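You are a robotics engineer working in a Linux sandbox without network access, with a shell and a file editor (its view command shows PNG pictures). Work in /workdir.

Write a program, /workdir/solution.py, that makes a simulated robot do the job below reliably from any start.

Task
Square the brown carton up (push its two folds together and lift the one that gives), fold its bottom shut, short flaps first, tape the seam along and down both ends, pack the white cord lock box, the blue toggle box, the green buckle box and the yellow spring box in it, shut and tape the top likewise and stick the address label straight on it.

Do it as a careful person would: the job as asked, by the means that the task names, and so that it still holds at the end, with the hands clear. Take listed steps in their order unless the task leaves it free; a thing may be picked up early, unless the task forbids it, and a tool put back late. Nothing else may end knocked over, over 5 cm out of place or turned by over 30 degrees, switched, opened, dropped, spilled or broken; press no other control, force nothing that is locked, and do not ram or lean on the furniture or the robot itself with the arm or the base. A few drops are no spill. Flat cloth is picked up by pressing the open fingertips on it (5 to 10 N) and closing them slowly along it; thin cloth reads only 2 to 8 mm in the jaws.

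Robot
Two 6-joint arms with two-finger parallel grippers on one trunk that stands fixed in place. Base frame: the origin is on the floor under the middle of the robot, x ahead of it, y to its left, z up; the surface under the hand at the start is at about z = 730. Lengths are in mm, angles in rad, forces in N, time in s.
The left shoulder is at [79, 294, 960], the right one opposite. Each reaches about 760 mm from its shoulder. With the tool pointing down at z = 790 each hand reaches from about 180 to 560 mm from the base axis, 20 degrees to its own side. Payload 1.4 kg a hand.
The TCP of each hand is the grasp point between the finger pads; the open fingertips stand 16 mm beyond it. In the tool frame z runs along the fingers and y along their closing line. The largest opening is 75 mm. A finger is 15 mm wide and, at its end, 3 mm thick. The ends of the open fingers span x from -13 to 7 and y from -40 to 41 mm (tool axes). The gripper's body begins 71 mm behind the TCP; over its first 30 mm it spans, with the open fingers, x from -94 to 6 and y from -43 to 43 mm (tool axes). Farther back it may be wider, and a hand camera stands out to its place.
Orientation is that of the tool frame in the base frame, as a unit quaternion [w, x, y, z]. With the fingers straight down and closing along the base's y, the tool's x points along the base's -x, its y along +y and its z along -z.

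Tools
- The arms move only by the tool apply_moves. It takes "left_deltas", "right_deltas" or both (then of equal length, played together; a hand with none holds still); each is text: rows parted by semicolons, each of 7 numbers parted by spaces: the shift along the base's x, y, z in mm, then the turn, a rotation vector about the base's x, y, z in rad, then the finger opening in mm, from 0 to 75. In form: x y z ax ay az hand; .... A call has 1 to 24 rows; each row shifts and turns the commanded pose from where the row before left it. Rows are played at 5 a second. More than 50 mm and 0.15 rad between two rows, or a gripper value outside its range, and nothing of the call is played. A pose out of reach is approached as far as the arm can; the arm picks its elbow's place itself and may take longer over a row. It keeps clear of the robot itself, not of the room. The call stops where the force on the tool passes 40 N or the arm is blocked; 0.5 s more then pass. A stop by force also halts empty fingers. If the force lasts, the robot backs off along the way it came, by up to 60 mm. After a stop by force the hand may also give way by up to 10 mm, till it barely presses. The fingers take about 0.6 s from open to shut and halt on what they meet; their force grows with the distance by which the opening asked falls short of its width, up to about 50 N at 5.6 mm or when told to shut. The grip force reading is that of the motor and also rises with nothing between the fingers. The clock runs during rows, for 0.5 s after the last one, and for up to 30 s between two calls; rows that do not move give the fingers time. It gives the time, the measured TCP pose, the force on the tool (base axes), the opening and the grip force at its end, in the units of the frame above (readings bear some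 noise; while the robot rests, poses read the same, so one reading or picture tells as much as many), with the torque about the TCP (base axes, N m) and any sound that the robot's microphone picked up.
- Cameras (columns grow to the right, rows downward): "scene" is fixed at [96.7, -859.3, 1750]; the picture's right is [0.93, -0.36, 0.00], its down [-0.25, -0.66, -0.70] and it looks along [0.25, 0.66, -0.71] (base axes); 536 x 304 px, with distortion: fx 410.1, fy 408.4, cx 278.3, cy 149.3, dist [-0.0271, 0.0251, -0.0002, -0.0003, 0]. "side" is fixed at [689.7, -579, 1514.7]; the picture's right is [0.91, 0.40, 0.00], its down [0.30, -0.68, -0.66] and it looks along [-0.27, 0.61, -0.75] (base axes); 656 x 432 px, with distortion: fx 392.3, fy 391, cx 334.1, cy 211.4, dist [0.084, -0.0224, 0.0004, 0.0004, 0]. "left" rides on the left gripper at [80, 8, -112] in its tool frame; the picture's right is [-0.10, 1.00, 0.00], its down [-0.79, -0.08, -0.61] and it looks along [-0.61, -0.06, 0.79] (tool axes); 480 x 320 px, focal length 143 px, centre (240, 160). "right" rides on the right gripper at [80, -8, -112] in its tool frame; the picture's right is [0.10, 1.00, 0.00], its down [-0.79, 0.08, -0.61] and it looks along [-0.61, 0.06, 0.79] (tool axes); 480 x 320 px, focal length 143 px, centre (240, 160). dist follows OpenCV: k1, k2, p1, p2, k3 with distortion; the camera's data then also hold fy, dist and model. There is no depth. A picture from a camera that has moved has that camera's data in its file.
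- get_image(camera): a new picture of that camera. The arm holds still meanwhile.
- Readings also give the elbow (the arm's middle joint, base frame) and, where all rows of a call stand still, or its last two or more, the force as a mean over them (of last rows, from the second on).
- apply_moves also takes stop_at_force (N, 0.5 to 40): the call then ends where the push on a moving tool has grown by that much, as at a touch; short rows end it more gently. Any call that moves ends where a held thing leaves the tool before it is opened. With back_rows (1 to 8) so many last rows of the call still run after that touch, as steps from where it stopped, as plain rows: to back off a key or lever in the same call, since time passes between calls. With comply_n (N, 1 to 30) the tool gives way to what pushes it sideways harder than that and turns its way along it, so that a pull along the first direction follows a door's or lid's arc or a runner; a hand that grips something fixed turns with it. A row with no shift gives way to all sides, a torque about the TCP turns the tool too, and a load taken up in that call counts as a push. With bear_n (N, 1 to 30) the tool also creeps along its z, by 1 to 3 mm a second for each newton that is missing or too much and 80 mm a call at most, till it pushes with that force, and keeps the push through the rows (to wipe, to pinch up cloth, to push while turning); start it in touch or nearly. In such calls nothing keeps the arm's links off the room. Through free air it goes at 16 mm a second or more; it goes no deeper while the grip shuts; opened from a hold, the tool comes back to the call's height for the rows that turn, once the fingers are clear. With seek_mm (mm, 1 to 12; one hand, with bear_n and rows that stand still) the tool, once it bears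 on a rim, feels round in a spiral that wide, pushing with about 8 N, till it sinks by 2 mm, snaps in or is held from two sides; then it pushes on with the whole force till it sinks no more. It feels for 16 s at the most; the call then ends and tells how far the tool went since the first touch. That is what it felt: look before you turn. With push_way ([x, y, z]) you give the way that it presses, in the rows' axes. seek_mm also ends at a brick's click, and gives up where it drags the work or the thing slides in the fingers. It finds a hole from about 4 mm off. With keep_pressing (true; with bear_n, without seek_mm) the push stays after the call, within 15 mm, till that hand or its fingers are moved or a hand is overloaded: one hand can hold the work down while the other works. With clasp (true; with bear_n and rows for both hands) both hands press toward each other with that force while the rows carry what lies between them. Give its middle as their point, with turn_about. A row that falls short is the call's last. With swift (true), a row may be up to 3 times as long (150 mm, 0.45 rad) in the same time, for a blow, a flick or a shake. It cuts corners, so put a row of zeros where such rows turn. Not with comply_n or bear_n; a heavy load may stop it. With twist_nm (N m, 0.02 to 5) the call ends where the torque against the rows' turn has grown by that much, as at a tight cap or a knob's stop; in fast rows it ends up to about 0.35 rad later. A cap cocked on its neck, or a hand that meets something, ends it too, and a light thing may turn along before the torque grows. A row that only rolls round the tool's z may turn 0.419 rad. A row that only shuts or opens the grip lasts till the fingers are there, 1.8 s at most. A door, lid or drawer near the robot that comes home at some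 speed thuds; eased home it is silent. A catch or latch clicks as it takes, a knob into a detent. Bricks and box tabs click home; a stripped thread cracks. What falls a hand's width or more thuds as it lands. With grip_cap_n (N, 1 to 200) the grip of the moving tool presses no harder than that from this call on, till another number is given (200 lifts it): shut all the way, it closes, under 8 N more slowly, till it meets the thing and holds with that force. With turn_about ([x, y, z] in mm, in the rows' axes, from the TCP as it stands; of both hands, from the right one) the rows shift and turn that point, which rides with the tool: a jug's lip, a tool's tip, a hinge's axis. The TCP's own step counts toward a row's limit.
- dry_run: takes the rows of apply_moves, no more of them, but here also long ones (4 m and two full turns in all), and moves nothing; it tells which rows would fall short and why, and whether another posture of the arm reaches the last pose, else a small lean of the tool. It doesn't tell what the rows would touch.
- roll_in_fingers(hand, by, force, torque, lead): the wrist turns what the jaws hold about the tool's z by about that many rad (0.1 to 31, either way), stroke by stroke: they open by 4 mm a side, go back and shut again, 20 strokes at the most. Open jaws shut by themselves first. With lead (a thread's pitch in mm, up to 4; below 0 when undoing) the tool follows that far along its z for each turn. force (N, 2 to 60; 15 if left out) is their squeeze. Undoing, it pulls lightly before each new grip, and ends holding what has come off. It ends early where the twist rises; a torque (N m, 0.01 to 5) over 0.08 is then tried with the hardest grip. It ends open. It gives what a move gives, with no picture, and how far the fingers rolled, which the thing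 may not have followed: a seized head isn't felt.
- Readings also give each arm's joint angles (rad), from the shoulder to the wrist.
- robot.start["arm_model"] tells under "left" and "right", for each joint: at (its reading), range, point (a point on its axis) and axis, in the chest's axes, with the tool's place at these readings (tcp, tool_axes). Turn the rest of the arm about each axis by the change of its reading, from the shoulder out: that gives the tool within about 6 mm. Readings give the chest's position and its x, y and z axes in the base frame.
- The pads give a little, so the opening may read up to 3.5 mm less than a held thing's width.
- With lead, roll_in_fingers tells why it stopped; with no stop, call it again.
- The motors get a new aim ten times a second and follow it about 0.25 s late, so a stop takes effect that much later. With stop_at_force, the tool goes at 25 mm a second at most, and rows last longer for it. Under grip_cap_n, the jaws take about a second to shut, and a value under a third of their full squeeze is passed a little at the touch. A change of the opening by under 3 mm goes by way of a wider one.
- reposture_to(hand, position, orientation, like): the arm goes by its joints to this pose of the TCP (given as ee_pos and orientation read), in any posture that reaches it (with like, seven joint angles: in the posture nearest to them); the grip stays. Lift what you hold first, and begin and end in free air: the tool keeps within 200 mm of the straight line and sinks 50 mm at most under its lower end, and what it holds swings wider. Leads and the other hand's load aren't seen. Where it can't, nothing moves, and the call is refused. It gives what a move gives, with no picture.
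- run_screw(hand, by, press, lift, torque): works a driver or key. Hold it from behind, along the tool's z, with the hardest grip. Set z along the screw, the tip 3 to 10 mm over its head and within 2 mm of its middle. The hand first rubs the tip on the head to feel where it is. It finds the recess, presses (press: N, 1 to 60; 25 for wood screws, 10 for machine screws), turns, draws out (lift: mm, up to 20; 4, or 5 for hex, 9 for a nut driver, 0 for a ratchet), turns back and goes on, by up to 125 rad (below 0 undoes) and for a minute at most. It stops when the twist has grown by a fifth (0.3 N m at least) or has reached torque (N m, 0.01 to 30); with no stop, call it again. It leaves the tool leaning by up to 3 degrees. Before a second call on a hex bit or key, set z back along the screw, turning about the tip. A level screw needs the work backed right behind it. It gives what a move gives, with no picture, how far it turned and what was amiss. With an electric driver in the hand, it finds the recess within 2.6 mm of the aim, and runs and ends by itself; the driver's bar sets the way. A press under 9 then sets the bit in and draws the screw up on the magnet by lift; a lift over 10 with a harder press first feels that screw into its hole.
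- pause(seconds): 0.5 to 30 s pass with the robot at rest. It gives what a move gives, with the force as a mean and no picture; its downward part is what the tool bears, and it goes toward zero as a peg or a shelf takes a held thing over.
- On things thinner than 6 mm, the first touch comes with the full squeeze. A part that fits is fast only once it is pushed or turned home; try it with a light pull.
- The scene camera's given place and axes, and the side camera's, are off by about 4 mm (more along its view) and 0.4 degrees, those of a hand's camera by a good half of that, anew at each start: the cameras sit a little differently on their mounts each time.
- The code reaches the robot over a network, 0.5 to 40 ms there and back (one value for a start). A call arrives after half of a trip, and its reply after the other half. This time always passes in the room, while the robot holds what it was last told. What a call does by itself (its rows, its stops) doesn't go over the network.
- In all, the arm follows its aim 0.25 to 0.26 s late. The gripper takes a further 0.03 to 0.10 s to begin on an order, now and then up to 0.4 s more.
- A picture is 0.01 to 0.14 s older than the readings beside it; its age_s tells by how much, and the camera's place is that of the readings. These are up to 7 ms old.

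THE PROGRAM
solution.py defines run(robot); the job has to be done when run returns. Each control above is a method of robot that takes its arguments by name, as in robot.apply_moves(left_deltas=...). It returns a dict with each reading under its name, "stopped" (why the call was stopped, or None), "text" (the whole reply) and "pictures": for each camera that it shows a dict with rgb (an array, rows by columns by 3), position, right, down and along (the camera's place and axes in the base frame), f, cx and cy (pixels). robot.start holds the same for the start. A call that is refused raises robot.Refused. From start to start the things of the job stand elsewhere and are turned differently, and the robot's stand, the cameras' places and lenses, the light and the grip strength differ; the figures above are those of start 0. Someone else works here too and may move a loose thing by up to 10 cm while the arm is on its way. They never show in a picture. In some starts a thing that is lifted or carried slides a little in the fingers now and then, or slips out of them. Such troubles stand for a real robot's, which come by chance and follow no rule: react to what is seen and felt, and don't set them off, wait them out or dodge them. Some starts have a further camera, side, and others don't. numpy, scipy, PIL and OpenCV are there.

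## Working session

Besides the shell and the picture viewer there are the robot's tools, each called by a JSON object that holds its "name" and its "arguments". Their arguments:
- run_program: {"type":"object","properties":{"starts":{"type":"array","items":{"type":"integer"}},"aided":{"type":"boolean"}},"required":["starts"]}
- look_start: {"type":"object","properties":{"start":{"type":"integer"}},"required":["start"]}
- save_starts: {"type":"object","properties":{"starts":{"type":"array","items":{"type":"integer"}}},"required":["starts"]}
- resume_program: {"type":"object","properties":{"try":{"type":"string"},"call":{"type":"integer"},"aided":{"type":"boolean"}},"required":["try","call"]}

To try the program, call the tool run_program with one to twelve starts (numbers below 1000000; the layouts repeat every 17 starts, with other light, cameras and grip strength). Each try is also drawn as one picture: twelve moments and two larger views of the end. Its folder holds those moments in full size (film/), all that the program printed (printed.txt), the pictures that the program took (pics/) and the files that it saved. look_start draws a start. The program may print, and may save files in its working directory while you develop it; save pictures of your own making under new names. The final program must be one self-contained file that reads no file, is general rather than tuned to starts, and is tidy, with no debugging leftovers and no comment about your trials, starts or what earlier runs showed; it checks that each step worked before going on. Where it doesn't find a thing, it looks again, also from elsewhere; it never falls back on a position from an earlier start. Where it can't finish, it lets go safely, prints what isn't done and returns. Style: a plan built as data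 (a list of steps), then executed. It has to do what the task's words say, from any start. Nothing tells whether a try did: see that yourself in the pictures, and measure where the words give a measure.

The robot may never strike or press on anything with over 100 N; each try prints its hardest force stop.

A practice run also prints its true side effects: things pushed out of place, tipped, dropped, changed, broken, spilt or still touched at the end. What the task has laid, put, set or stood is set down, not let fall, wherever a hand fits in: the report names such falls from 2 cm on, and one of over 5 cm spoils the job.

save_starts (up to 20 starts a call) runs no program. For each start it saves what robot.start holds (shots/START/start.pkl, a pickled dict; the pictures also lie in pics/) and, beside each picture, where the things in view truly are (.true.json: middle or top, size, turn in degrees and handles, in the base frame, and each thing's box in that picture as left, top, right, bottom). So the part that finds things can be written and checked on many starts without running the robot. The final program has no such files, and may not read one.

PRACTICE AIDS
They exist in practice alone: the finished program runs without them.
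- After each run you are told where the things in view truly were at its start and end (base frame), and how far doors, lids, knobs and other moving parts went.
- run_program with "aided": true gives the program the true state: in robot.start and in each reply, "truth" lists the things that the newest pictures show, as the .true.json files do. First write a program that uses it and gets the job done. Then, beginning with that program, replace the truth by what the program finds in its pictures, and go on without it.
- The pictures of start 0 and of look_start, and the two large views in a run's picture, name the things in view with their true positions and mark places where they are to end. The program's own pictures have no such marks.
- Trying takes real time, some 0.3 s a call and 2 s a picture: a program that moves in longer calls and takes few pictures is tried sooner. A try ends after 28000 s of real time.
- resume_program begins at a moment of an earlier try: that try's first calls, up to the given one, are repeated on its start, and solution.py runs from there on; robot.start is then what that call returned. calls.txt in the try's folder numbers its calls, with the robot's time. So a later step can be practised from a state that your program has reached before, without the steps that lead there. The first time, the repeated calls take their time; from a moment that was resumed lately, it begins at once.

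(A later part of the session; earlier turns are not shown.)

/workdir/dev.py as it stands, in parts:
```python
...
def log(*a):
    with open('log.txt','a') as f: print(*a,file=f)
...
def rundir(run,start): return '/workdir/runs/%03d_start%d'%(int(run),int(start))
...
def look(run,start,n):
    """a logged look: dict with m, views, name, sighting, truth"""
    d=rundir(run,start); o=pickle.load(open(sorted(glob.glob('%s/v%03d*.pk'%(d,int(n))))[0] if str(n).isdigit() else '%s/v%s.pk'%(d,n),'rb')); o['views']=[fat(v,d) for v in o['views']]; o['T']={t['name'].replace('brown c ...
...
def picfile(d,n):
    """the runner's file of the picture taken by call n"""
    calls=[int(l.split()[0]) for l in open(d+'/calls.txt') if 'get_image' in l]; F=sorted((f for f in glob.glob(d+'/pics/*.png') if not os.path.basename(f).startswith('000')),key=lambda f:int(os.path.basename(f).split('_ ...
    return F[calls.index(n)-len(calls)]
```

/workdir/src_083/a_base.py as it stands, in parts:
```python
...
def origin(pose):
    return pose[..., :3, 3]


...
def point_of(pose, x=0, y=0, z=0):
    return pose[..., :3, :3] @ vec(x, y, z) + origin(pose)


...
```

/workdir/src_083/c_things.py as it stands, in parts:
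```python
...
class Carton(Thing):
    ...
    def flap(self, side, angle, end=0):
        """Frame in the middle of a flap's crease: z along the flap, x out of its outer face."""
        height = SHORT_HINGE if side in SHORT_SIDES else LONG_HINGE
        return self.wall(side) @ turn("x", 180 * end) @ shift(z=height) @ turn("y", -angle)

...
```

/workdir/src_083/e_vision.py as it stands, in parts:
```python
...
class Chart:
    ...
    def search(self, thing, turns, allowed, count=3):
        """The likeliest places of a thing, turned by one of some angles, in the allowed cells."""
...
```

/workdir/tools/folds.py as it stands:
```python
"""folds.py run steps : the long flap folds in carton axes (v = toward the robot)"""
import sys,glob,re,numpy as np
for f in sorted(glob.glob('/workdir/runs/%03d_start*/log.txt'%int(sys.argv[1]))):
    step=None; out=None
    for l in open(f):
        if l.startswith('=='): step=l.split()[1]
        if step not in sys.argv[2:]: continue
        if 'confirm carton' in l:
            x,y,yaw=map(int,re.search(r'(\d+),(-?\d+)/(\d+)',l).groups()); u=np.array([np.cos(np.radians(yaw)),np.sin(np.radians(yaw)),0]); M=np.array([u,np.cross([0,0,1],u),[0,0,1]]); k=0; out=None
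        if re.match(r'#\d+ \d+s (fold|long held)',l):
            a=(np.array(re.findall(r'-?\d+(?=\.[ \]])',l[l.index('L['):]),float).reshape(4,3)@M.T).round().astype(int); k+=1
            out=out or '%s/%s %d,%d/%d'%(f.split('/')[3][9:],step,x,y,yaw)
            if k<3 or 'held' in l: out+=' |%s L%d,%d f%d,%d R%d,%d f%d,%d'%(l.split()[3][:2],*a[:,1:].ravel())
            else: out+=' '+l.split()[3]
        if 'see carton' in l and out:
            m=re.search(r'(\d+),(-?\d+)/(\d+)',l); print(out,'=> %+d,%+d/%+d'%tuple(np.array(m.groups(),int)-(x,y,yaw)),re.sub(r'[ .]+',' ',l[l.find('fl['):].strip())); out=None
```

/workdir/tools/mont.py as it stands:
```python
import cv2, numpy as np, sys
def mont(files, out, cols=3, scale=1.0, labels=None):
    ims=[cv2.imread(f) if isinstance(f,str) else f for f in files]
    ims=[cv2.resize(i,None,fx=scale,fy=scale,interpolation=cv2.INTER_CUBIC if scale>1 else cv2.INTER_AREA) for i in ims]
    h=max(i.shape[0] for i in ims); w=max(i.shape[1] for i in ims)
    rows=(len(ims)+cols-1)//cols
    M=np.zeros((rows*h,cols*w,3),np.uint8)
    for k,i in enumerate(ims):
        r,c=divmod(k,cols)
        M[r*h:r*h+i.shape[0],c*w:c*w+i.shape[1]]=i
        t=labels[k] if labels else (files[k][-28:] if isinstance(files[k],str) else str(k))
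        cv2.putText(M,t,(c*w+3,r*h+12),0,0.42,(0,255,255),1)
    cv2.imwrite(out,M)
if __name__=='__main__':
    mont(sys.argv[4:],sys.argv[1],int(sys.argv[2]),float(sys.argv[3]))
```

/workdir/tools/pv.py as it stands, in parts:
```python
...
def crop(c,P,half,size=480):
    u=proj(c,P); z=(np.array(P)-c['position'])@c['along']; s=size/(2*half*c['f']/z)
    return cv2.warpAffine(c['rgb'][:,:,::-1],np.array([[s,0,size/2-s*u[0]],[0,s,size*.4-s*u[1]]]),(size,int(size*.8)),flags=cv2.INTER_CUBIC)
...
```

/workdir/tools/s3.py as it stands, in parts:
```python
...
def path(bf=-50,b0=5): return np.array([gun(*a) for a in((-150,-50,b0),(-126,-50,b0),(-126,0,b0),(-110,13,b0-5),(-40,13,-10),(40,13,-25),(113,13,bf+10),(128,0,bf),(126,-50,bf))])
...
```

View /workdir/runs/083_start21/film.png

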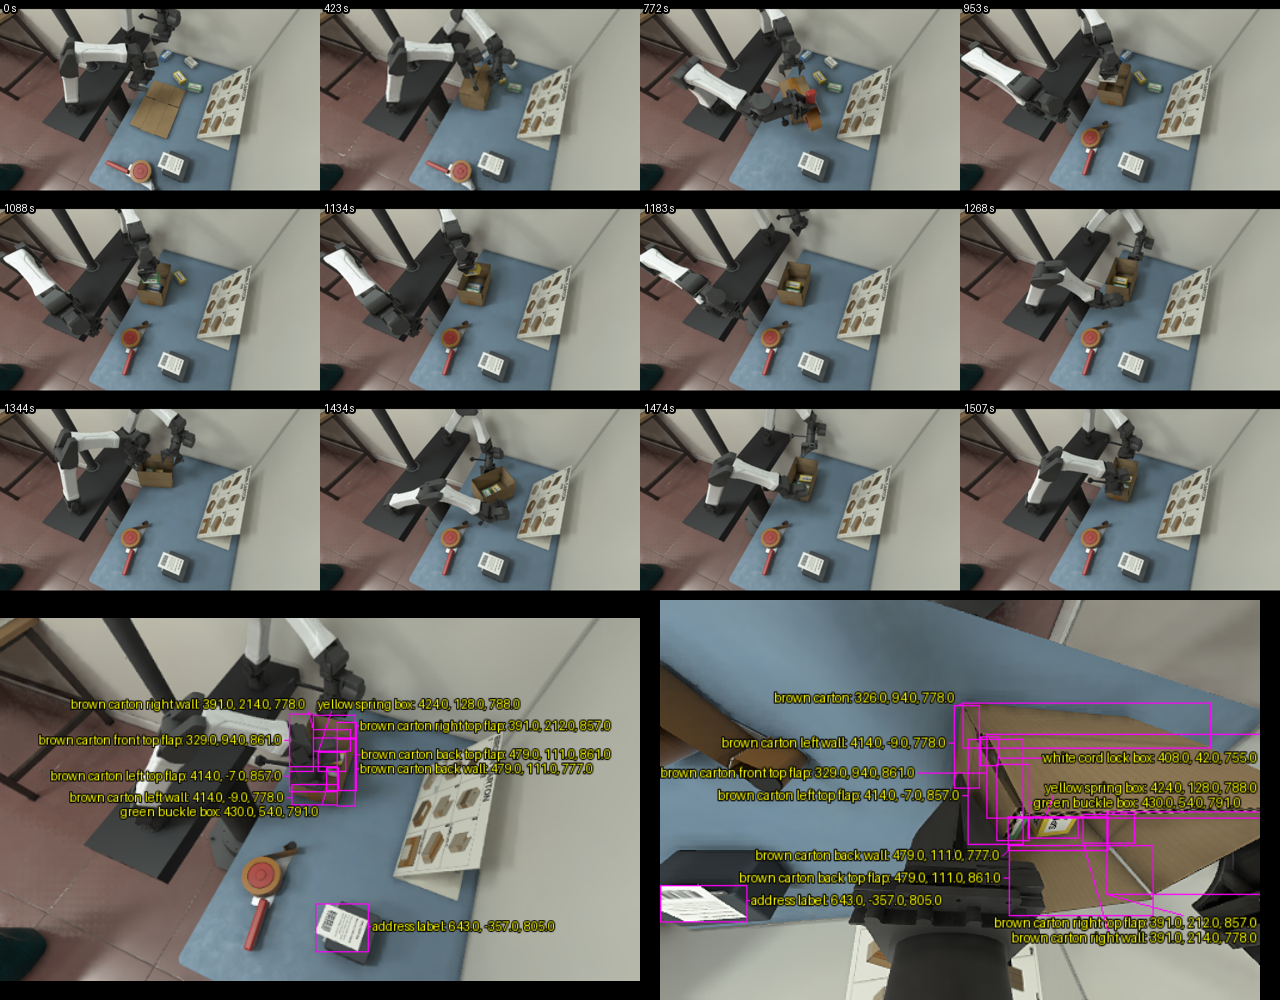

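```bash
cd /workdir && tools/lh 83 21 130 520 | grep -E "==|!!|TROU|clasp|fold |fl\[" | awk '{k=$0; if(match($0,/fl\[.*\]/)){f=substr($0,RSTART,RLENGTH); if(f==last) next; last=f} print}' | cut -c1-130 | head -70; sed -n 49,51p dev.py
```

```text
#138 sc 201/7 lrs 372,-8/101 sk0 [92 -1 92 -1] err [1 2 0] 0.5 sk0 fl[100 0 99 0]
== 5 fold the far bottom flap #138 262s
#147 fold 16 8.0 L[2 5 -3][9 2 3] R[1 -3 -5][-8 -2 -1]
#148 fold 15 10.3 L[18 10 -5][10 2 3] R[0 -3 -6][-10 -4 0]
#149 fold 14 12.3 L[16 9 -4][10 4 3] R[0 -3 -6][-12 -4 2]
#150 fold 15 14.2 L[15 10 -5][11 3 4] R[0 -3 -6][-14 -4 0]
#151 fold 15 15.0 L[15 10 -5][13 4 6] R[-1 -3 -6][-14 -4 0]
#152 fold 15 15.0 L[15 10 -5][13 4 6] R[-1 -3 -7][-14 -4 0]
#153 fold 15 15.0 L[15 10 -5][13 4 6] R[-1 -3 -7][-14 -3 0]
#154 fold 15 15.0 L[15 10 -5][14 4 6] R[-1 -3 -7][-14 -4 -1]
#155 fold 15 15.0 L[15 10 -5][14 3 6] R[-1 -3 -7][-14 -4 -1]
#156 fold 15 15.0 L[15 10 -5][14 4 6] R[-1 -3 -7][-14 -3 0]
#157 fold 15 15.0 L[15 10 -6][14 4 6] R[-1 -3 -7][-14 -4 0]
#158 fold 14 15.0 L[15 10 -6][15 4 5] R[-2 -4 -7][-14 -4 0]
#160 TROUBLE fold the far bottom flap: the long flap does not fold
#171 sc 203/25 lrs 348,-4/118 sk3 [92 0 92 2] err [1 2 0] 0.3 sk3 fl[99 1 99 2]
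#171 clasp 400,35/100 [30, 30]
#193 fold 29 6.9 L[-8 -3 -2][6 0 4] R[-1 0 -3][-6 -1 -2]
#194 fold 51 6.1 L[-2 2 -6][6 0 4] R[-1 0 -3][-4 -1 -1]
#195 fold 68 6.0 L[4 4 -1][3 1 7] R[-1 0 -2][-1 0 1]
#196 fold 83 6.1 L[6 4 1][2 0 6] R[-1 1 -2][0 -1 0]
#204 sc 170/33 lrs 402,35/97 sk0 [90 -3 90 53] err [0 4 0] -0.2 sk0 fl[99 1 99 53]
== 6 fold the near bottom flap #204 388s
#212 fold 24 7.0 L[-4 2 -2][9 1 0] R[0 1 -7][-8 -2 2]
#213 fold 44 6.4 L[-5 1 -2][5 1 -1] R[-4 -1 -4][-5 -1 3]
#214 fold 67 6.0 L[-4 2 -1][4 1 -1] R[-4 1 -5][-3 -1 4]
#215 fold 89 6.0 L[-3 2 -1][1 0 1] R[-7 0 -4][-1 0 7]
#223 sc 151/16 lrs 402,34/99 sk1 [90 51 90 52] err [0 1 0] 0.0 sk1 fl[99 54 99 53]
== 7 lay the tape gun ready #223 428s
== 8 tape the bottom from one end #245 458s
#245 clasp 430,-60/124 [30, 30]
 !! 274 stopped in row 9 (right hand): the held thing left the tool
 !! 274 stop right trail 250mm 91deg F[0 0 1] push [0 0 0]
#274 TROUBLE tape the bottom from one end: the arm stopped (stopped in row 9 (right hand): the held thing left the tool
#289 sc 195/9 lrs 430,-59/125 sk0 [90 52 90 53] err [0 2 0] -0.0 sk0 fl[99 54 99 nan]
#338 cc 114/2 ls 434,-56/127 sk2 [90 52 90 53] err [1 3 0] 0.2 sk2 fl[99 54 99 53]
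 !! 375 heard: snap
#386 sc 141/3 ls 434,-57/127 sk2 err [0 2 0] 0.2 sk2 fl[99 91 99 nan]
== 9 turn the carton round #386 687s
#386 clasp 460,0/52 [15, 25]
#394 cc 119/6 lrs 434,-58/127 sk2 err [0 2 0] 0.0 sk2 fl[99 91 99 90]
#401 clasp 440,-45/-44 [30, 19]
#416 sc 124/14 lrs 440,-48/133 sk1 err [0 3 0] -0.1 sk2 fl[99 90 99 91]
== 10 tape the bottom from the other end #416 739s
 !! 472 heard: snap
#482 sc 140/2 ls 443,-49/133 sk1 err [1 3 0] 0.1 sk2 fl[nan 91 99 nan]
== 11 lay the carton on its side #482 847s
#482 clasp 425,-20/90 [30, 30]
#489 cc 129/23 lrs 443,-51/133 sk1 err [1 1 0] -0.2 sk2 fl[99 91 99 91]
#496 clasp 425,25/90 [30, 30]
== 12 stand the carton top up #509 892s
#509 clasp 375,60/100 [30, 29]
#516 cc 144/38 lrs 427,23/89 sk2 lies err [0 2 1] -0.1 sk-2 fl[0 nan 0 5]
def tcarton(m):
    try: return true_carton(TT(m))
    except Exception: return None
```

```bash
cd /workdir && export OMP_NUM_THREADS=1; ls runs/083_start21/ | grep -E "v1[456]"; cat tools/lv.py | head -20; python tools/folds.py 83 5 6 18 19 | cut -c1-170
```

```text
v145carc.pk
"""lv.py half [c] run:start:look ... -> the views of logged looks with the fitted outline"""
import sys; sys.path[:0]=['/workdir','/workdir/tools']
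from dev import *
from mont import mont
ims=[]; L=[]; last=[None]*3; C='c' in sys.argv; RE='r' in sys.argv
for a in sys.argv[2+C+RE:]:
    p=a.split(':'); cams=(p+['lrs'])[3]; p=[x or l for x,l in zip(p,last)]; last=p
    o=look(*p); t=getattr(o['sighting'],'thing',None) or o['m'].things['carton']
    if RE:
        m=o['m']; n=o['name']
        if n in SMALL_THINGS: m.things[n]=SMALL_THINGS[n].at(m.things[n].pose)
        x=m.sighting(n,m.things[n],o['views']); t=x.thing; print(a,x[1:])
    for v in o['views']:
        v.scr=o['m'].screens((o['name'],'feeder'*(o['name']=='label')))
        if v.file[4] in cams:
            for c in range(1+C): ims.append(zoom(v,[t],origin(t.pose),float(sys.argv[1]),c,330)); L.append(p[1]+':'+v.file)
mont(ims,'/workdir/v/m.png',4,1.0,L)
21/5 372,-7/101 |16 L-3,-3 f-9,3 R0,-5 f8,-1 |15 L-20,-5 f-10,3 R1,-6 f11,0 14 15 15 15 15 15 15 15 15 14 => -24,+3/+17 fl[99 1 99 2 ]
21/5 403,35/100 |29 L8,-2 f-6,4 R1,-3 f6,-2 |51 L2,-6 f-6,4 R1,-3 f4,-1 68 83 |he L-7,-1 f-1,9 R1,-2 f1,0 => -1,+0/-3 fl[99 1 99 53 ]
21/6 403,33/98 |24 L4,-2 f-9,0 R0,-7 f8,2 |44 L5,-2 f-5,-1 R4,-4 f5,3 67 89 |he L2,-1 f-1,-1 R7,0 f1,11 => -1,+1/+1 fl[99 54 99 53 ]
23/5 401,37/99 |25 L6,-7 f-7,2 R1,0 f8,0 |48 L1,-8 f-7,4 R1,0 f6,0 67 83 |he L-7,-2 f0,8 R2,0 f2,0 => -2,+0/+1 fl[100 1 100 53 ]
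23/6 398,36/100 |24 L5,-3 f-6,0 R-1,-4 f7,1 |45 L4,-2 f-5,0 R3,-2 f5,3 64 84 |he L2,-2 f-1,1 R7,-2 f0,9 => +1,-1/+1 fl[100 54 100 53 ]
23/18 405,60/100 |28 L4,-8 f-9,1 R-3,3 f4,18 |49 L-3,-6 f-6,3 R-3,3 f2,19 69 86 |he L-7,-2 f-2,8 R-3,3 f0,18 => -1,-1/+0 fl[100 1 86 52 ]
23/19 404,59/100 |26 L0,-1 f-8,-1 R-7,-5 f9,2 |44 L0,-1 f-6,-2 R0,-1 f6,5 59 74 90 |he L-1,-1 f-1,0 R0,-2 f1,8 => +0,+0/+1 fl[100 52 88 52 ]
27/5 490,-102/70 |25 L0,-2 f8,0 R6,-5 f-8,3 |47 L-1,-2 f5,0 R-1,-8 f-7,3 65 86 |he L0,-2 f1,1 R-7,-1 f-2,9 => -1,+0/+1 fl[100 0 100 53 ]
27/6 488,-101/71 |23 L-1,-4 f9,2 R3,-4 f-7,-1 |40 L4,0 f7,4 R3,-4 f-5,0 55 78 89 |he L-2,1 f0,9 R1,-2 f0,0 => -3,+1/+0 fl[100 53 100 53 ]
28/5 401,31/97 |23 L5,-6 f-7,3 R1,-1 f6,-2 |44 L1,-7 f-6,3 R1,-1 f6,-1 66 75 85 |he L-7,-2 f-1,8 R3,-1 f0,0 => -4,-1/+2 fl[ 97 -1 100 53 ]
28/6 396,30/99 |25 L4,-4 f-8,-2 R-3,-3 f8,1 |44 L4,-4 f-5,-2 R2,1 f6,2 63 83 |he L2,-2 f-1,-1 R4,-1 f1,9 => -2,+0/+1 fl[ 97 54 100 53 ]
28/18 402,59/99 |31 L7,-8 f-7,2 R-4,4 f3,18 |51 L-5,-2 f-6,4 R-5,3 f2,19 68 83 |he L-7,-2 f-1,9 R-3,3 f0,17 => +0,+0/-1 fl[100 1 87 52 ]
28/19 402,59/99 |24 L0,-2 f-7,-2 R-7,-4 f7,1 |43 L1,-3 f-4,-1 R-1,0 f5,3 59 76 90 |he L-2,-1 f1,0 R0,0 f1,10 => -1,-1/+0 fl[100 53 87 52 ]
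32/5 369,-8/95 |28 L7,-6 f-7,3 R-1,2 f7,-1 |50 L-1,-6 f-4,3 R-3,2 f5,0 68 85 |he L-5,-2 f0,9 R0,2 f0,0 => -1,+0/+1 fl[ 98 -1 100 53 ]
32/6 366,-10/97 |27 L5,-3 f-8,-1 R-6,-1 f7,2 |49 L4,-3 f-4,0 R-1,0 f6,2 63 85 |he L2,-2 f1,0 R2,0 f-1,9 => -3,+1/+1 fl[ 98 54 100 53 ]
33/5 404,41/98 |24 L5,-6 f-8,2 R1,0 f7,-2 |46 L0,-8 f-6,4 R0,-1 f6,-1 67 81 |he L-7,-3 f0,9 R1,-1 f0,0 => -1,-1/+0 fl[ 99 0 100 53 ]
33/6 404,37/100 |20 L2,-2 f-9,0 R1,-6 f8,1 |37 L1,-2 f-6,0 R5,-4 f7,3 57 78 89 |he L-1,-2 f0,0 R8,0 f1,11 => +0,+1/-1 fl[ 99 54 100 53 ]
33/18 410,59/98 |24 L3,-9 f-8,2 R-1,4 f5,17 |46 L-2,-8 f-7,2 R-1,4 f3,18 65 80 87 |he L-9,-2 f-2,9 R-1,4 f1,18 => +0,+0/-1 fl[100 0 86 52 ]
33/19 409,60/97 |24 L3,0 f-9,1 R-3,-5 f8,0 |42 L4,0 f-5,0 R4,0 f5,4 60 78 89 |he L1,1 f0,-1 R4,0 f-2,9 => -4,+0/+2 fl[100 52 88 51 ]
34/5 400,41/98 |26 L5,-8 f-8,3 R-1,-2 f6,0 |51 L0,-9 f-5,4 R-1,-1 f6,0 69 86 |he L-6,-2 f0,9 R1,-1 f1,0 => -2,-1/+1 fl[98 -1 99 53 ]
34/6 398,39/99 |28 L4,-6 f-8,-1 R-7,-2 f6,2 |48 L5,-5 f-5,-2 R4,-2 f6,3 61 79 89 |he L2,-4 f0,-1 R6,0 f2,10 => -4,+0/+0 fl[98 54 99 53 ]
34/18 408,62/119 |24 L3,-8 f-8,1 R-1,4 f3,18 |48 L0,-9 f-7,2 R-1,4 f3,18 68 87 |he L-8,-2 f-1,9 R-2,4 f0,19 => +0,-2/-1 fl[100 1 88 53 ]
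34/19 407,61/119 |21 L0,-3 f-8,-2 R-3,-2 f9,1 |39 L0,-3 f-7,-1 R0,-1 f7,4 57 75 88 |he L-1,-2 f-1,0 R3,0 f2,9 => +0,+0/+0 fl[100 53 88 53 ]
35/5 434,84/100 |19 L1,-2 f-8,3 R0,-2 f7,1 |35 L-4,-4 f-7,4 R0,-2 f7,0 62 90 |he L0,-1 f-1,8 R1,-2 f1,0 => +1,+1/+0 fl[100 -1 99 53 ]
35/6 435,83/101 |27 L4,-5 f-7,0 R-6,-1 f8,1 |50 L4,-5 f-5,-2 R3,-7 f6,3 62 87 |he L1,-3 f0,0 R8,0 f2,10 => +1,-1/+6 fl[100 54 99 53 ]
35/18 404,60/90 |32 L6,-10 f-8,1 R-6,3 f3,20 |54 L-5,-4 f-6,4 R-7,4 f2,19 71 87 |he L-8,-4 f-1,8 R-6,3 f0,18 => +1,+1/-1 fl[100 0 85 51 ]
35/19 404,62/90 |14 L-1,-3 f-10,-1 R4,-4 f10,3 |22 L-1,-3 f-8,0 R9,-1 f9,4 41 65 => +17,-21/+4 fl[99 41 nan 51 ]
35/19 435,15/99 |53 L-1,-4 f-4,-1 R8,-2 f4,2 |70 L-1,-3 f-3,-1 R7,-3 f5,5 83 |he L-1,-3 f-2,-1 R9,1 f2,8 => -1,+1/+0 fl[99 52 88 51 ]
39/5 435,-49/88 |23 L-1,-2 f8,0 R0,-3 f-9,3 |32 L-1,-1 f7,0 R-10,-1 f-7,5 63 90 |he L0,-1 f0,0 R3,1 f0,9 => +2,-1/-2 fl[100 -1 100 53 ]
39/6 437,-51/86 |30 L-5,-7 f6,2 R7,-2 f-8,0 |52 L2,-3 f6,4 R6,-1 f-5,0 70 90 |he L4,-2 f1,10 R1,0 f1,0 => -5,+0/+0 fl[100 53 100 53 ]
39/18 437,62/94 |29 L4,-7 f-8,2 R-6,6 f3,18 |45 L-8,0 f-6,4 R-6,6 f2,18 58 77 90 |he L-2,-2 f0,10 R-4,5 f0,18 => +0,-1/+0 fl[100 0 85 51 ]
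39/19 437,61/94 |14 L0,-1 f-10,0 R4,0 f9,2 |26 L0,-1 f-8,-1 R5,1 f8,4 41 59 81 |he L0,-1 f1,-1 R9,1 f3,11 => +0,+1/+0 fl[100 52 88 51 ]
41/5 379,29/88 |26 L8,-7 f-8,2 R0,-2 f6,-1 |48 L-1,-6 f-6,4 R-1,-1 f5,0 68 80 |he L-6,-1 f-1,9 R0,0 f0,0 => -1,+0/+1 fl[ 97 -1 100 53 ]
41/6 376,27/89 |25 L4,-3 f-8,0 R-3,-5 f8,2 |41 L4,-2 f-6,-2 R7,-2 f6,4 58 79 90 |he L2,-1 f0,0 R9,-1 f2,10 => -1,-1/+1 fl[ 97 54 100 53 ]
41/18 374,103/92 |29 L7,-10 f-7,2 R-4,3 f4,17 |53 L-2,-6 f-5,4 R-4,3 f1,16 71 90 |he L-8,-2 f-1,9 R-4,3 f0,16 => +1,+1/-1 fl[100 1 88 53 ]
41/19 374,103/91 |28 L3,-2 f-8,-1 R-6,-3 f7,2 |48 L3,-3 f-5,0 R1,0 f5,4 67 87 |he L0,0 f0,0 R5,-1 f1,9 => -4,-1/+2 fl[100 53 88 53 ]
43/5 371,-13/95 |29 L-3,1 f5,-1 R9,-6 f-7,3 |52 L-3,1 f5,0 R-2,-7 f-6,4 71 88 |he L-1,0 f1,1 R-8,-4 f0,8 => +0,+2/+5 fl[ 98 -1 100 53 ]
43/6 373,-12/100 |28 L5,-3 f-9,0 R-5,-5 f8,2 |49 L4,-3 f-4,-2 R3,-3 f6,3 62 82 |he L3,0 f-1,0 R5,-1 f1,9 => -5,+3/-1 fl[ 98 53 100 53 ]
43/18 404,58/98 |24 L2,-9 f-8,3 R-2,3 f4,19 |45 L-4,-7 f-8,3 R-2,4 f3,20 67 80 |he L-9,-2 f-1,10 R-2,3 f1,18 => -1,+0/+0 fl[100 0 85 51 ]
43/19 403,58/98 |23 L1,-5 f-8,-2 R-5,-3 f8,1 |42 L2,-5 f-5,-2 R1,0 f6,3 62 76 90 |he L1,-4 f-1,0 R1,-2 f1,8 => -3,+0/+1 fl[100 52 88 51 ]
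```

```bash
cd /workdir && export OMP_NUM_THREADS=1; sed -n 56,111p dev.py; cat tools/fs.py; ls runs/083_start21/pics | sed -n 1,200p | grep -E "^(14|15|16)"; sed -n 146,161p runs/083_start21/calls.txt | cut -c1-150
```

```text
class Dev(Job):
    SNAP=()
    def view_of(m,name,picture):
        v=super().view_of(name,picture); v.file='%03d_%s'%(m.robot.n,name); return v
    def peek(m,note,name=None,s=None,views=None):
        head='#%d %.0fs %s'%(m.robot.n,m.reply['t'],note)
        if name is None:
            txt=' '.join('%s%s%s'%(h[0].upper(),-m.lag(h).round(),np.round(m.reply[h+'_wrist_force'])) for h in HANDS)
            if note in m.SNAP:
                m.robot.get_image(camera='side' if 'side' in m.cams else 'scene'); c=tcarton(m); txt+=' true '+cstr(c) if c else ''
                if c and (P:=gun_truth(m)) is not None: P=inv(c.pose)@P; txt+=' roller %s swing %.0f axis %s'%((point_of(P,*ROLLER)-TOP*Z).round(),np.degrees(np.arcsin(-P[0,0])),(P[:3,2]*57.3).round())
            return log(head,txt)
        dump(m,'v%03d%s.pk'%(m.robot.n,name[:3]+note[0]),views=[slim(v) for v in views],name=name,sighting=s)
        if note=='tape': return log(head,(s*10).round())
        t=TT(m).get({'gun':'red tape gun','label':'address label','stuck label':'address label'}.get(getattr(s.thing,'name',name),getattr(s.thing,'name',name)))
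        txt='%s %d/%d d%.1f %s '%(name.split()[0],s.found,s.missed,s.doubt,''.join(v.file.split('_')[1][0] for v in views))
        if name=='carton':
            c=tcarton(m); txt+=cstr(s.thing)
            if c: txt+=' err %s %.1f sk%.0f fl%s'%((origin(s.thing.pose)-origin(c.pose)).round(),wrap(yaw_of(s.thing.pose)-yaw_of(c.pose),180),c.skew,c.flaps[0].round())+(' TILT' if .05<c.pose[2,2]<.999 else '')
        else:
            txt+=PP(s.thing)
            if t: txt+=' err %s %.1f'%((origin(s.thing.pose)-t['centre']).round(),wrap(yaw_of(s.thing.pose)-t['yaw']-90*('label' in t['name']),180))+(' tilt %d'%t['tilt'] if t['tilt'] else '')
        log(head,txt)
    def restart(m,h):
        a=m.arms[h]
        if a.command is not None: log('  !! %d stop %s trail %.0fmm %.0fdeg F%s push %s'%(m.robot.n,h,*apart(a.command,m.read_pose(h)),np.round(m.reply[h+'_wrist_force']),a.aim.force.round()))
        super().restart(h)
    def recover(m):
        try: super().recover()
        except Exception: import traceback; log(traceback.format_exc()); raise
    def put(m,h,pose): log('#%d put'%m.robot.n,m.arms[h].held.name.split()[0],PP(m.arms[h].held.at(pose))); super().put(h,pose)
    def drag(m,n,way,c): log('#%d drag'%m.robot.n,n,PP(way[-1]),[round(x.merit) for x in c]); super().drag(n,way,c)
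    def clasp(m,n,way,c): log('#%d clasp'%m.robot.n,PP(way[-1]),[round(x.merit) for x in c]); super().clasp(n,way,c)
def drive(robot,last=99,troubles=3,minutes=60,resume=None,snap=(),first=None):
    """run the plan with logging; resume=(run,start,step)"""
    cv2.setNumThreads(1); Dev.SNAP=snap; k0=0; count=[0]
    if resume:
        o=pickle.load(open('%s/step%02d.pk'%(rundir(*resume[:2]),resume[2]),'rb')); m=o['m']; m.robot=Tap(robot,o['n']); k0=resume[2]
    else: m=Dev(Tap(robot)); m.cams=list(robot.start['pictures'])
    m.robot.limit=minutes*60
    def say(*a):
        if sys.exc_info()[0] and not issubclass(sys.exc_info()[0],Trouble): import traceback; log(traceback.format_exc())
        log('#%d TROUBLE'%m.robot.n,*a); count[0]+=1
        if count[0]>=troubles: raise Quit('troubles')
    S.print=say
    try:
        if first: first(m)
        for k in range(k0,min(last+1,len(PLAN))):
            log('== %d %s #%d %.0fs real %.0f cpu %.0f'%(k,PLAN[k].what,m.robot.n,m.reply['t'],time.time()-m.robot.t0,time.process_time())); dump(m,'step%02d.pk'%k)
            if not perform(m,PLAN[k]): raise Quit('failed')
        k+=1; dump(m,'step%02d.pk'%k); end='done'
    except Quit as e: end=str(e)
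    except Exception:
        import traceback; log(traceback.format_exc()); end=traceback.format_exc()[-300:]
    txt='END step %d %s #%d sim %.0f real %.0f cpu %.0f pics %d'%(k,end,m.robot.n,m.reply['t'],time.time()-m.robot.t0,time.process_time(),m.robot.pics); log(txt); print(txt)

"""fs.py run:start:step[:last] ... : dry run from a logged state"""
import sys; sys.path[:0]=['/workdir','/workdir/tools']
from fake import *
def state(r,s,k):
    m=pickle.load(open('%s/step%02d.pk'%(rundir(r,s),int(k)),'rb'))['m']; m.__class__=Fake
    class R: Refused=ZeroDivisionError
    m.robot=R
    for n in SMALL_THINGS:
        if n in m.things: m.things[n]=SMALL_THINGS[n].at(m.things[n].pose)
    return m
if __name__=='__main__':
  S.TRIES=2
  for a in sys.argv[1:]:
    r,s,k,*l=map(int,a.split(':')); m=state(r,s,k); t0=time.time(); print(a,end=':')
    for k in range(k,l[0]+1 if l else len(PLAN)):
        print(' [%d]'%k,end='')
        if not perform(m,PLAN[k]): print('FAILED',k); break
    print(' cpu %.0f'%(time.time()-t0),flush=True)
140_scene.json
140_scene.png
146_left.json
146_left.png
147_right.json
147_right.png
148_scene.json
148_scene.png
152_left.json
152_left.png
153_right.json
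153_right.png
154_scene.json
154_scene.png
160_left.json
160_left.png
161_right.json
161_right.png
162_scene.json
162_scene.png
167_left.json
167_left.png
168_right.json
168_right.png
169_scene.json
169_scene.png
146 278.7 s apply_moves
147 280.2 s apply_moves
148 281.6 s apply_moves
149 282.5 s apply_moves
150 283.4 s apply_moves
151 284.3 s apply_moves
152 285.2 s apply_moves
153 286.1 s apply_moves
154 287.0 s apply_moves
155 287.9 s apply_moves
156 288.8 s apply_moves
157 289.8 s apply_moves
158 290.7 s apply_moves
159 293.0 s apply_moves
160 293.0 s get_image
161 294.5 s pause
```

```bash
cd /workdir && export OMP_NUM_THREADS=1; grep -E "#160|#159|#146|#145" runs/083_start21/log.txt | cut -c1-250; grep -n get_image runs/083_start21/calls.txt | awk -F: '$1>135 && $1<172' | tr '\n' ' '; ls runs/083_start21/pics | grep -E "^(1[6-8]).*png" | tr '\n' ' '; sed -n 130,134p dev.py
```

```text
#145 274s confirm carton 150/12 d0.9 lrs 372,-7/101 sk-1 [92. -5. 92.  1.] err [0. 3. 0.] -0.2 sk-0 fl[100.   0.  99.   0.]
#159 293s failed L[ 36.  38. -28.][ 8.  2. 13.] R[-16.  -8. -17.][-5. -2.  3.] true 353,-6/114 sk3 [99.  1. 99.  5.]
#160 TROUBLE fold the far bottom flap: the long flap does not fold
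136:136 261.7 s get_image 137:137 261.7 s get_image 138:138 261.7 s get_image 143:143 274.4 s get_image 144:144 274.5 s get_image 145:145 274.5 s get_image 160:160 293.0 s get_image 169:169 311.0 s get_image 170:170 311.0 s get_image 171:171 311.1 s get_image 160_left.png 161_right.png 162_scene.png 167_left.png 168_right.png 169_scene.png 185_side.png def picfile(d,n):
    """the runner's file of the picture taken by call n"""
    calls=[int(l.split()[0]) for l in open(d+'/calls.txt') if 'get_image' in l]; F=sorted((f for f in glob.glob(d+'/pics/*.png') if not os.path.basename(f).startswith('000')),key=lambda f:int(os.path.basename(f).split('_')[0]))
    return F[calls.index(n)-len(calls)]
```

```bash
cd /workdir && export OMP_NUM_THREADS=1; cat > tools/pic.py <<'E'
"""pic.py run:start:call[:x0:y0:x1:y1] ... pictures taken by calls"""
import sys; sys.path[:0]=['/workdir','/workdir/tools']
from dev import *
from mont import mont
from PIL import Image
ims=[]
for a in sys.argv[1:]:
    p=list(map(int,a.split(':'))); im=Image.open(picfile(rundir(*p[:2]),p[2])).convert('RGB')
    if p[3:]: im=im.crop(p[3:])
    ims.append(np.array(im.resize((600,400),Image.LANCZOS)))
mont(ims,'/workdir/v/m.png',min(2,len(ims)),1.0,sys.argv[1:])
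E
python tools/pic.py 83:21:145 83:21:160 83:21:143 83:21:144
```

```text
(no output)
```

View /workdir/v/m.png

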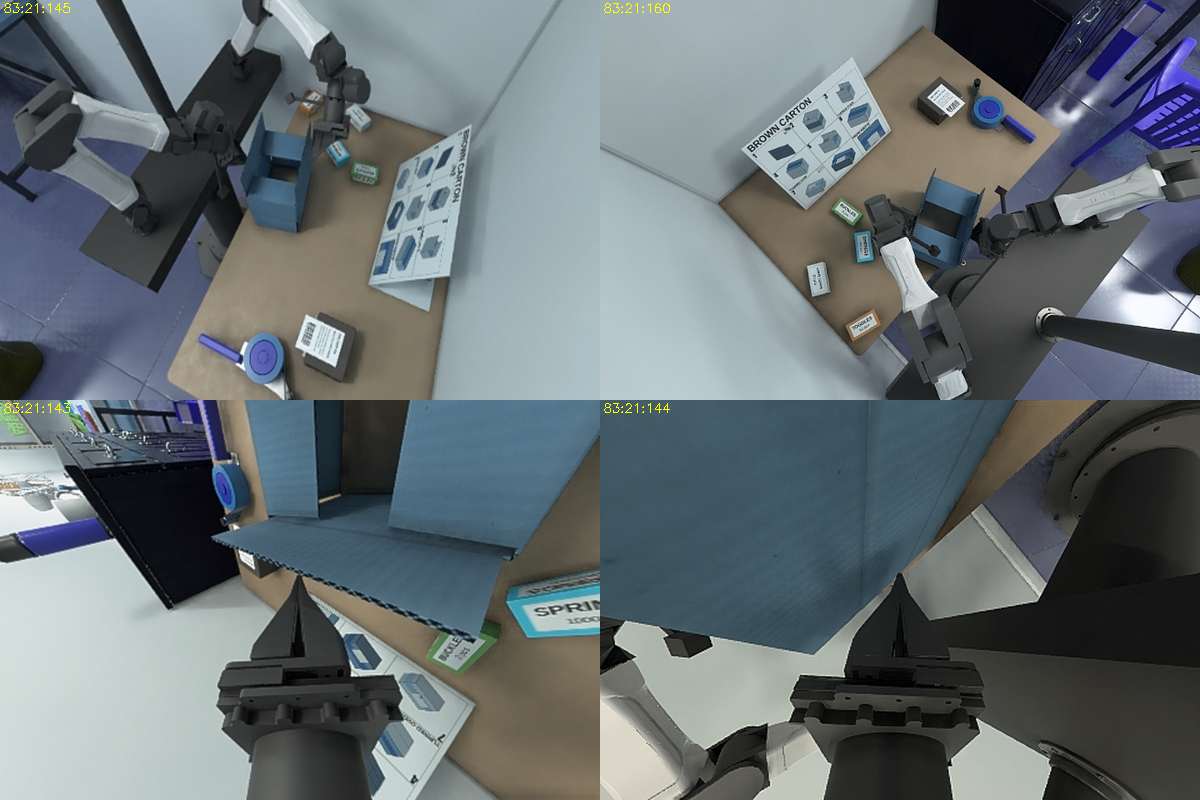

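```bash
cd /workdir && export OMP_NUM_THREADS=1; sed -i 's/ims.append(np.array(im.resize((600,400),Image.LANCZOS)))/ims.append(np.array(im.resize((600,400),Image.LANCZOS))[...,::-1].copy())/' tools/pic.py; cat > /tmp/fp.py <<'E'
import sys,re; sys.path[:0]=['/workdir','/workdir/tools']
from dev import *
for run in (83,):
  for d in sorted(glob.glob('runs/%03d_start*'%run)):
    s=int(d.split('start')[1]); L=open(d+'/log.txt').read().split('\n'); step=0
    for i,l in enumerate(L):
        if l.startswith('=='): step=int(l.split()[1])
        if step in (5,6,19) and 'confirm carton' in l:
            nxt=[x for x in L[i+1:i+9] if re.search(r's fold ',x)]
            if len(nxt)<2 or any('confirm carton' in x for x in L[i+1:L.index(nxt[0])]): continue
            o=look(run,s,l[1:].split()[0]+'carc'); m=o['m']; c=m.things['carton']; side=FAR if step==5 else NEAR
            F=c.flap(side,0); 
            hs=sorted(HANDS,key=lambda h:-origin(inv(F)@m.arms[h].aim.pose)[0]); txt=''
            for h,sd in zip(hs,(side,4-side)):
                p=inv(c.flap(sd,0))@m.arms[h].aim.pose
                txt+=' | %s tip%s n·xyz %s'%(h[0],point_of(p@inv(AT_TIP)).round(),p[0,:3].round(2))
            print(s,step,[x.split()[3] for x in nxt[:3]],txt)
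E
python /tmp/fp.py 2>&1 | sed 's/  */ /g; s/\. / /g' | cut -c1-170
```

```text
21 5 ['16', '15', '14'] | l tip[29 1 55.] n·xyz [-1 0 -0.] | r tip[ 28 -7 -14.] n·xyz [-0.4 0.8 -0.5]
21 5 ['29', '51', '68'] | l tip[31 -9 54.] n·xyz [-0.9 -0.5 -0 ] | r tip[ 28 -7 -14.] n·xyz [-0.4 0.8 -0.5]
21 6 ['24', '44', '67'] | r tip[30 -5 54.] n·xyz [-0.5 0.8 0 ] | l tip[ 33 -20 -14.] n·xyz [-0.5 0.8 0 ]
23 5 ['25', '48', '67'] | l tip[32 -9 54.] n·xyz [-0.9 -0.5 0 ] | r tip[ 28 -7 -14.] n·xyz [-0.5 0.8 -0.5]
23 6 ['24', '45', '64'] | r tip[29 -6 55.] n·xyz [-0.5 0.9 0 ] | l tip[ 32 -20 -14.] n·xyz [-0.5 0.9 0 ]
23 19 ['26', '44', '59'] | r tip[32 2 54.] n·xyz [ 0.5 0.9 -0 ] | l tip[ 31 2 -14.] n·xyz [-1 0 -0.]
27 5 ['25', '47', '65'] | r tip[35 12 53.] n·xyz [-1 0.1 0.1] | l tip[ 29 6 -14.] n·xyz [-0.6 -0.7 -0.4]
27 6 ['23', '40', '55'] | l tip[27 20 55.] n·xyz [ 0.1 -1 -0.1] | r tip[ 29 -2 -14.] n·xyz [-0.6 0.8 -0.1]
28 5 ['23', '44', '66'] | l tip[32 -9 54.] n·xyz [-0.8 -0.5 0 ] | r tip[ 28 -7 -14.] n·xyz [-0.5 0.8 -0.4]
28 6 ['25', '44', '63'] | r tip[27 -8 55.] n·xyz [-0 1 0.] | l tip[ 27 5 -14.] n·xyz [-0.2 -0.9 -0.2]
28 19 ['24', '43', '59'] | r tip[32 2 54.] n·xyz [0.5 0.9 0 ] | l tip[ 30 1 -14.] n·xyz [-0.6 -0.7 -0.3]
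32 5 ['28', '50', '68'] | l tip[33 -8 54.] n·xyz [-0.8 -0.6 0.1] | r tip[ 29 -6 -14.] n·xyz [-0.5 0.8 -0.4]
32 6 ['27', '49', '63'] | r tip[32 2 54.] n·xyz [0.5 0.9 0 ] | l tip[ 30 1 -14.] n·xyz [-0.6 -0.8 -0.2]
33 5 ['24', '46', '67'] | l tip[32 -9 54.] n·xyz [-0.9 -0.5 0 ] | r tip[ 28 -7 -14.] n·xyz [-0.5 0.8 -0.4]
33 6 ['20', '37', '57'] | r tip[30 -6 54.] n·xyz [-0.5 0.8 0 ] | l tip[ 33 -20 -14.] n·xyz [-0.5 0.9 0 ]
33 19 ['24', '42', '60'] | r tip[32 2 54.] n·xyz [0.5 0.9 0 ] | l tip[ 26 5 -14.] n·xyz [-0.2 -1 -0.2]
34 5 ['26', '51', '69'] | l tip[32 -9 54.] n·xyz [-0.8 -0.5 0 ] | r tip[ 28 -7 -14.] n·xyz [-0.5 0.7 -0.5]
34 6 ['28', '48', '61'] | r tip[32 2 54.] n·xyz [0.5 0.9 0 ] | l tip[ 27 5 -14.] n·xyz [-0.2 -0.9 -0.2]
34 19 ['21', '39', '57'] | r tip[27 -8 55.] n·xyz [-0 1 0.] | l tip[ 31 -1 -14.] n·xyz [-0.9 0.2 -0.2]
35 5 ['19', '35', '62'] | l tip[ 33 -14 54.] n·xyz [-0.5 0.9 -0 ] | r tip[ 28 -7 -14.] n·xyz [-0.4 0.8 -0.5]
35 6 ['27', '50', '62'] | r tip[31 -2 54.] n·xyz [ 0.7 0.7 -0.2] | l tip[ 31 2 -14.] n·xyz [-1 0 -0.]
35 19 ['14', '22', '41'] | r tip[30 -8 54.] n·xyz [-0.2 1 0.1] | l tip[ 27 4 -14.] n·xyz [-0.1 -1 -0.1]
35 19 ['53', '70', '83'] | r tip[32 2 54.] n·xyz [0.5 0.9 0 ] | l tip[ 27 5 -14.] n·xyz [-0.2 -0.9 -0.2]
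39 5 ['23', '32', '63'] | r tip[37 13 53.] n·xyz [-0.6 -0.8 0.1] | l tip[ 29 6 -14.] n·xyz [-0.6 -0.7 -0.4]
39 6 ['30', '52', '70'] | l tip[32 1 54.] n·xyz [ 0.7 -0.8 -0.1] | r tip[ 33 21 -14.] n·xyz [-1 0.1 0.1]
39 19 ['14', '26', '41'] | r tip[30 -5 54.] n·xyz [-0.6 0.8 0 ] | l tip[ 34 -19 -14.] n·xyz [-0.6 0.8 0.1]
41 5 ['26', '48', '68'] | l tip[37 -8 53.] n·xyz [-0.8 -0.6 0.1] | r tip[ 29 -6 -14.] n·xyz [-0.6 0.7 -0.3]
41 6 ['25', '41', '58'] | r tip[35 -6 53.] n·xyz [-0.5 0.9 0.2] | l tip[ 29 -12 -14.] n·xyz [-0.6 -0.8 -0.1]
41 19 ['28', '48', '67'] | r tip[30 -8 54.] n·xyz [-0.1 1 0.1] | l tip[ 28 -5 -14.] n·xyz [-0.4 0.9 -0.1]
43 5 ['29', '52', '71'] | r tip[38 7 52.] n·xyz [-0.7 0.6 0.2] | l tip[ 31 2 -14.] n·xyz [-0.9 -0.3 -0.2]
43 6 ['28', '49', '62'] | r tip[32 2 54.] n·xyz [ 0.5 0.9 -0 ] | l tip[ 30 1 -14.] n·xyz [-0.6 -0.7 -0.3]
43 19 ['23', '42', '62'] | r tip[32 2 54.] n·xyz [0.5 0.9 0 ] | l tip[ 27 -6 -14.] n·xyz [-0.3 0.9 -0.2]
```

```bash
cd /workdir && tools/lh 83 27 425 830 steer | grep -E "==|!!|TROU|clasp|drag|put|green|blue" | cut -c1-110 | head -75; tools/lh 83 41 560 720 steer | grep -E "==|!!|TROU|clasp|drag|put|green" | cut -c1-110
```

```text
== 12 stand the carton top up #429 787s
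#429 see blue 1/0 rs 494,329/-37 err [11 5 0] 0.6
#433 see blue 74/9 rls 490,323/-38 err [7 -1 0] 0.2
#438 confirm blue 76/5 lrs 492,324/-38 err [9 0 0] 0.2
#445 TROUBLE stand the carton top up: the fingers missed the blue toggle box
#456 see blue 80/13 lrs 549,379/-40 err [7 -1 0] 1.1
#460 see blue 150/13 lrls 550,379/-41 err [8 -1 0] -0.1
#473 put white 440,330/0
#483 clasp 465,105/90 [26, 17]
== 13 pack box 1 of 4 #496 931s
#496 clasp 465,105/100 [30, 30]
== 14 pack box 2 of 4 #541 1002s
#541 see blue 20/0 lrs 548,380/-41 err [6 0 0] -0.1
#546 confirm blue 62/5 lrs 551,378/-41 err [9 -2 0] -0.3
#573 packed blue 41/0 lrs 462,115/10 err [6 -1 3] -0.4
== 15 pack box 3 of 4 #573 1049s
#573 see green 97/11 lrs 721,142/82 err [8 -1 0] -0.4
#573 drag green buckle box 696,228/82 [9]
#578 confirm green 85/5 lrs 722,143/82 err [9 0 0] -0.5
#586 see green 91/9 lrs 709,180/81 err [10 0 0] -0.6
#586 drag green buckle box 631,225/81 [10]
#592 confirm green 90/8 lrs 710,178/80 err [11 -2 0] -2.3
#600 see green 75/8 lrs 708,179/82 err [9 -1 0] -0.1
#612 put yellow 440,420/0
 !! 613 stopped in row 16 (left hand): the held thing left the tool
 !! 613 stop left trail 80mm 1deg F[-2 1 0] push [0 0 0]
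#613 TROUBLE pack box 3 of 4: the arm stopped (stopped in row 16 (left hand): the held thing left the tool
#628 see green 71/8 lrs 707,177/81 err [8 -3 0] -0.8
#628 drag green buckle box 625,277/81 [18]
#633 confirm green 94/5 lrs 709,179/79 err [10 -1 0] -2.6
#641 see green 87/7 lrs 707,178/80 err [9 -3 0] -2.2
#641 drag green buckle box 625,278/80 [18]
#646 confirm green 93/4 lrs 709,179/79 err [11 -2 0] -2.8
#654 see green 88/6 lrs 707,180/80 err [10 -2 0] -2.0
== 16 pack box 4 of 4 #685 1211s
#685 see green 68/6 lrs 706,179/80 err [9 -3 0] -1.7
#685 drag green buckle box 623,280/80 [17]
#691 confirm green 85/6 lrs 708,180/79 err [11 -2 0] -3.1
#699 see green 87/6 lrs 705,182/80 err [9 -1 0] -1.6
#699 drag green buckle box 622,282/80 [18]
#704 confirm green 95/8 lrs 706,183/80 err [10 0 0] -2.4
#712 see green 83/7 lrs 703,184/81 err [9 -2 0] -1.4
#712 TROUBLE pack box 4 of 4: no box can be taken
#721 clasp 495,195/90 [18, 30]
#734 clasp 465,15/100 [13, 30]
 !! 735 the left forearm leant on something, up to 4 N
#747 see green 49/4 lrs 703,184/81 err [9 -2 0] -1.0
#747 drag green buckle box 575,207/81 [26]
#752 confirm green 67/3 lrs 705,186/79 err [11 0 0] -2.7
#760 see green 58/6 lrs 703,186/84 err [9 0 0] 1.5
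#760 drag green buckle box 575,209/84 [27]
#765 confirm green 71/3 lrs 705,186/79 err [11 0 0] -2.7
#773 see green 53/5 lrs 703,185/81 err [10 -1 0] -0.8
#773 TROUBLE pack box 4 of 4: no box can be taken
#782 clasp 465,195/100 [30, 30]
#796 see green 33/9 lrs 703,184/82 err [10 -2 0] -0.1
#796 drag green buckle box 659,306/82 [11]
#802 confirm green 66/4 lrs 706,184/79 err [13 -2 0] -3.3
#810 see green 55/9 lrs 703,184/82 err [10 -2 0] 1.2
#810 drag green buckle box 659,307/82 [10]
#815 confirm green 66/5 lrs 705,185/80 err [12 -1 0] -1.4
#823 see green 56/7 lrs 703,183/81 err [10 -3 0] 0.2
#823 TROUBLE pack box 4 of 4: no box can be taken
== 16 pack box 4 of 4 #584 992s
#584 see green 69/6 lrs 608,24/74 err [-6 0 0] 1.2
#584 drag green buckle box 557,143/74 [16]
#589 confirm green 78/4 lrs 610,24/72 err [-4 0 0] -0.7
#597 see green 84/6 lrs 609,23/73 err [-5 -1 0] 0.0
#597 drag green buckle box 558,143/73 [16]
#602 confirm green 79/3 lrs 610,23/72 err [-4 -1 0] -0.9
#610 see green 83/8 lrs 608,23/73 err [-6 -1 0] 0.4
#610 TROUBLE pack box 4 of 4: no box can be taken
#620 clasp 435,105/101 [30, 30]
#633 see green 64/5 lrs 609,24/74 err [-5 0 0] 0.9
#633 drag green buckle box 602,154/74 [12]
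#638 confirm green 75/5 lrs 610,24/73 err [-4 0 0] -0.1
#646 see green 75/12 lrs 610,23/74 err [-4 -1 0] 0.8
#646 drag green buckle box 602,153/74 [12]
#651 confirm green 79/4 lrs 610,23/73 err [-4 -1 0] 0.4
#659 see green 77/10 lrs 609,23/74 err [-4 0 0] 0.6
#659 TROUBLE pack box 4 of 4: no box can be taken
#669 clasp 375,105/90 [30, 30]
#682 see green 51/7 lrs 609,24/74 err [-4 1 0] 1.2
#682 drag green buckle box 557,143/74 [12]
#687 confirm green 64/4 lrs 610,24/73 err [-3 1 0] -0.2
#695 see green 46/30 lrs 566,46/81 err [-8 3 -7] 13.6 tilt 90
#699 see green 65/54 lrls 574,37/69 err [0 -6 -7] 1.7 tilt 90
#704 see green 57/49 lrlrs 574,36/70 err [0 -7 -7] 2.6 tilt 90
#708 see green 2/194 rlrls 573,140/76 err [-1 97 -7] 9.3 tilt 90
#712 see green 77/3 lrlrs 567,45/-115 err [-7 2 0] -1.6 tilt 90
#712 drag green buckle box 516,165/-115 [8]
#720 confirm green 67/3 lrs 568,42/-113 err [-6 -1 0] 0.0 tilt 90
```

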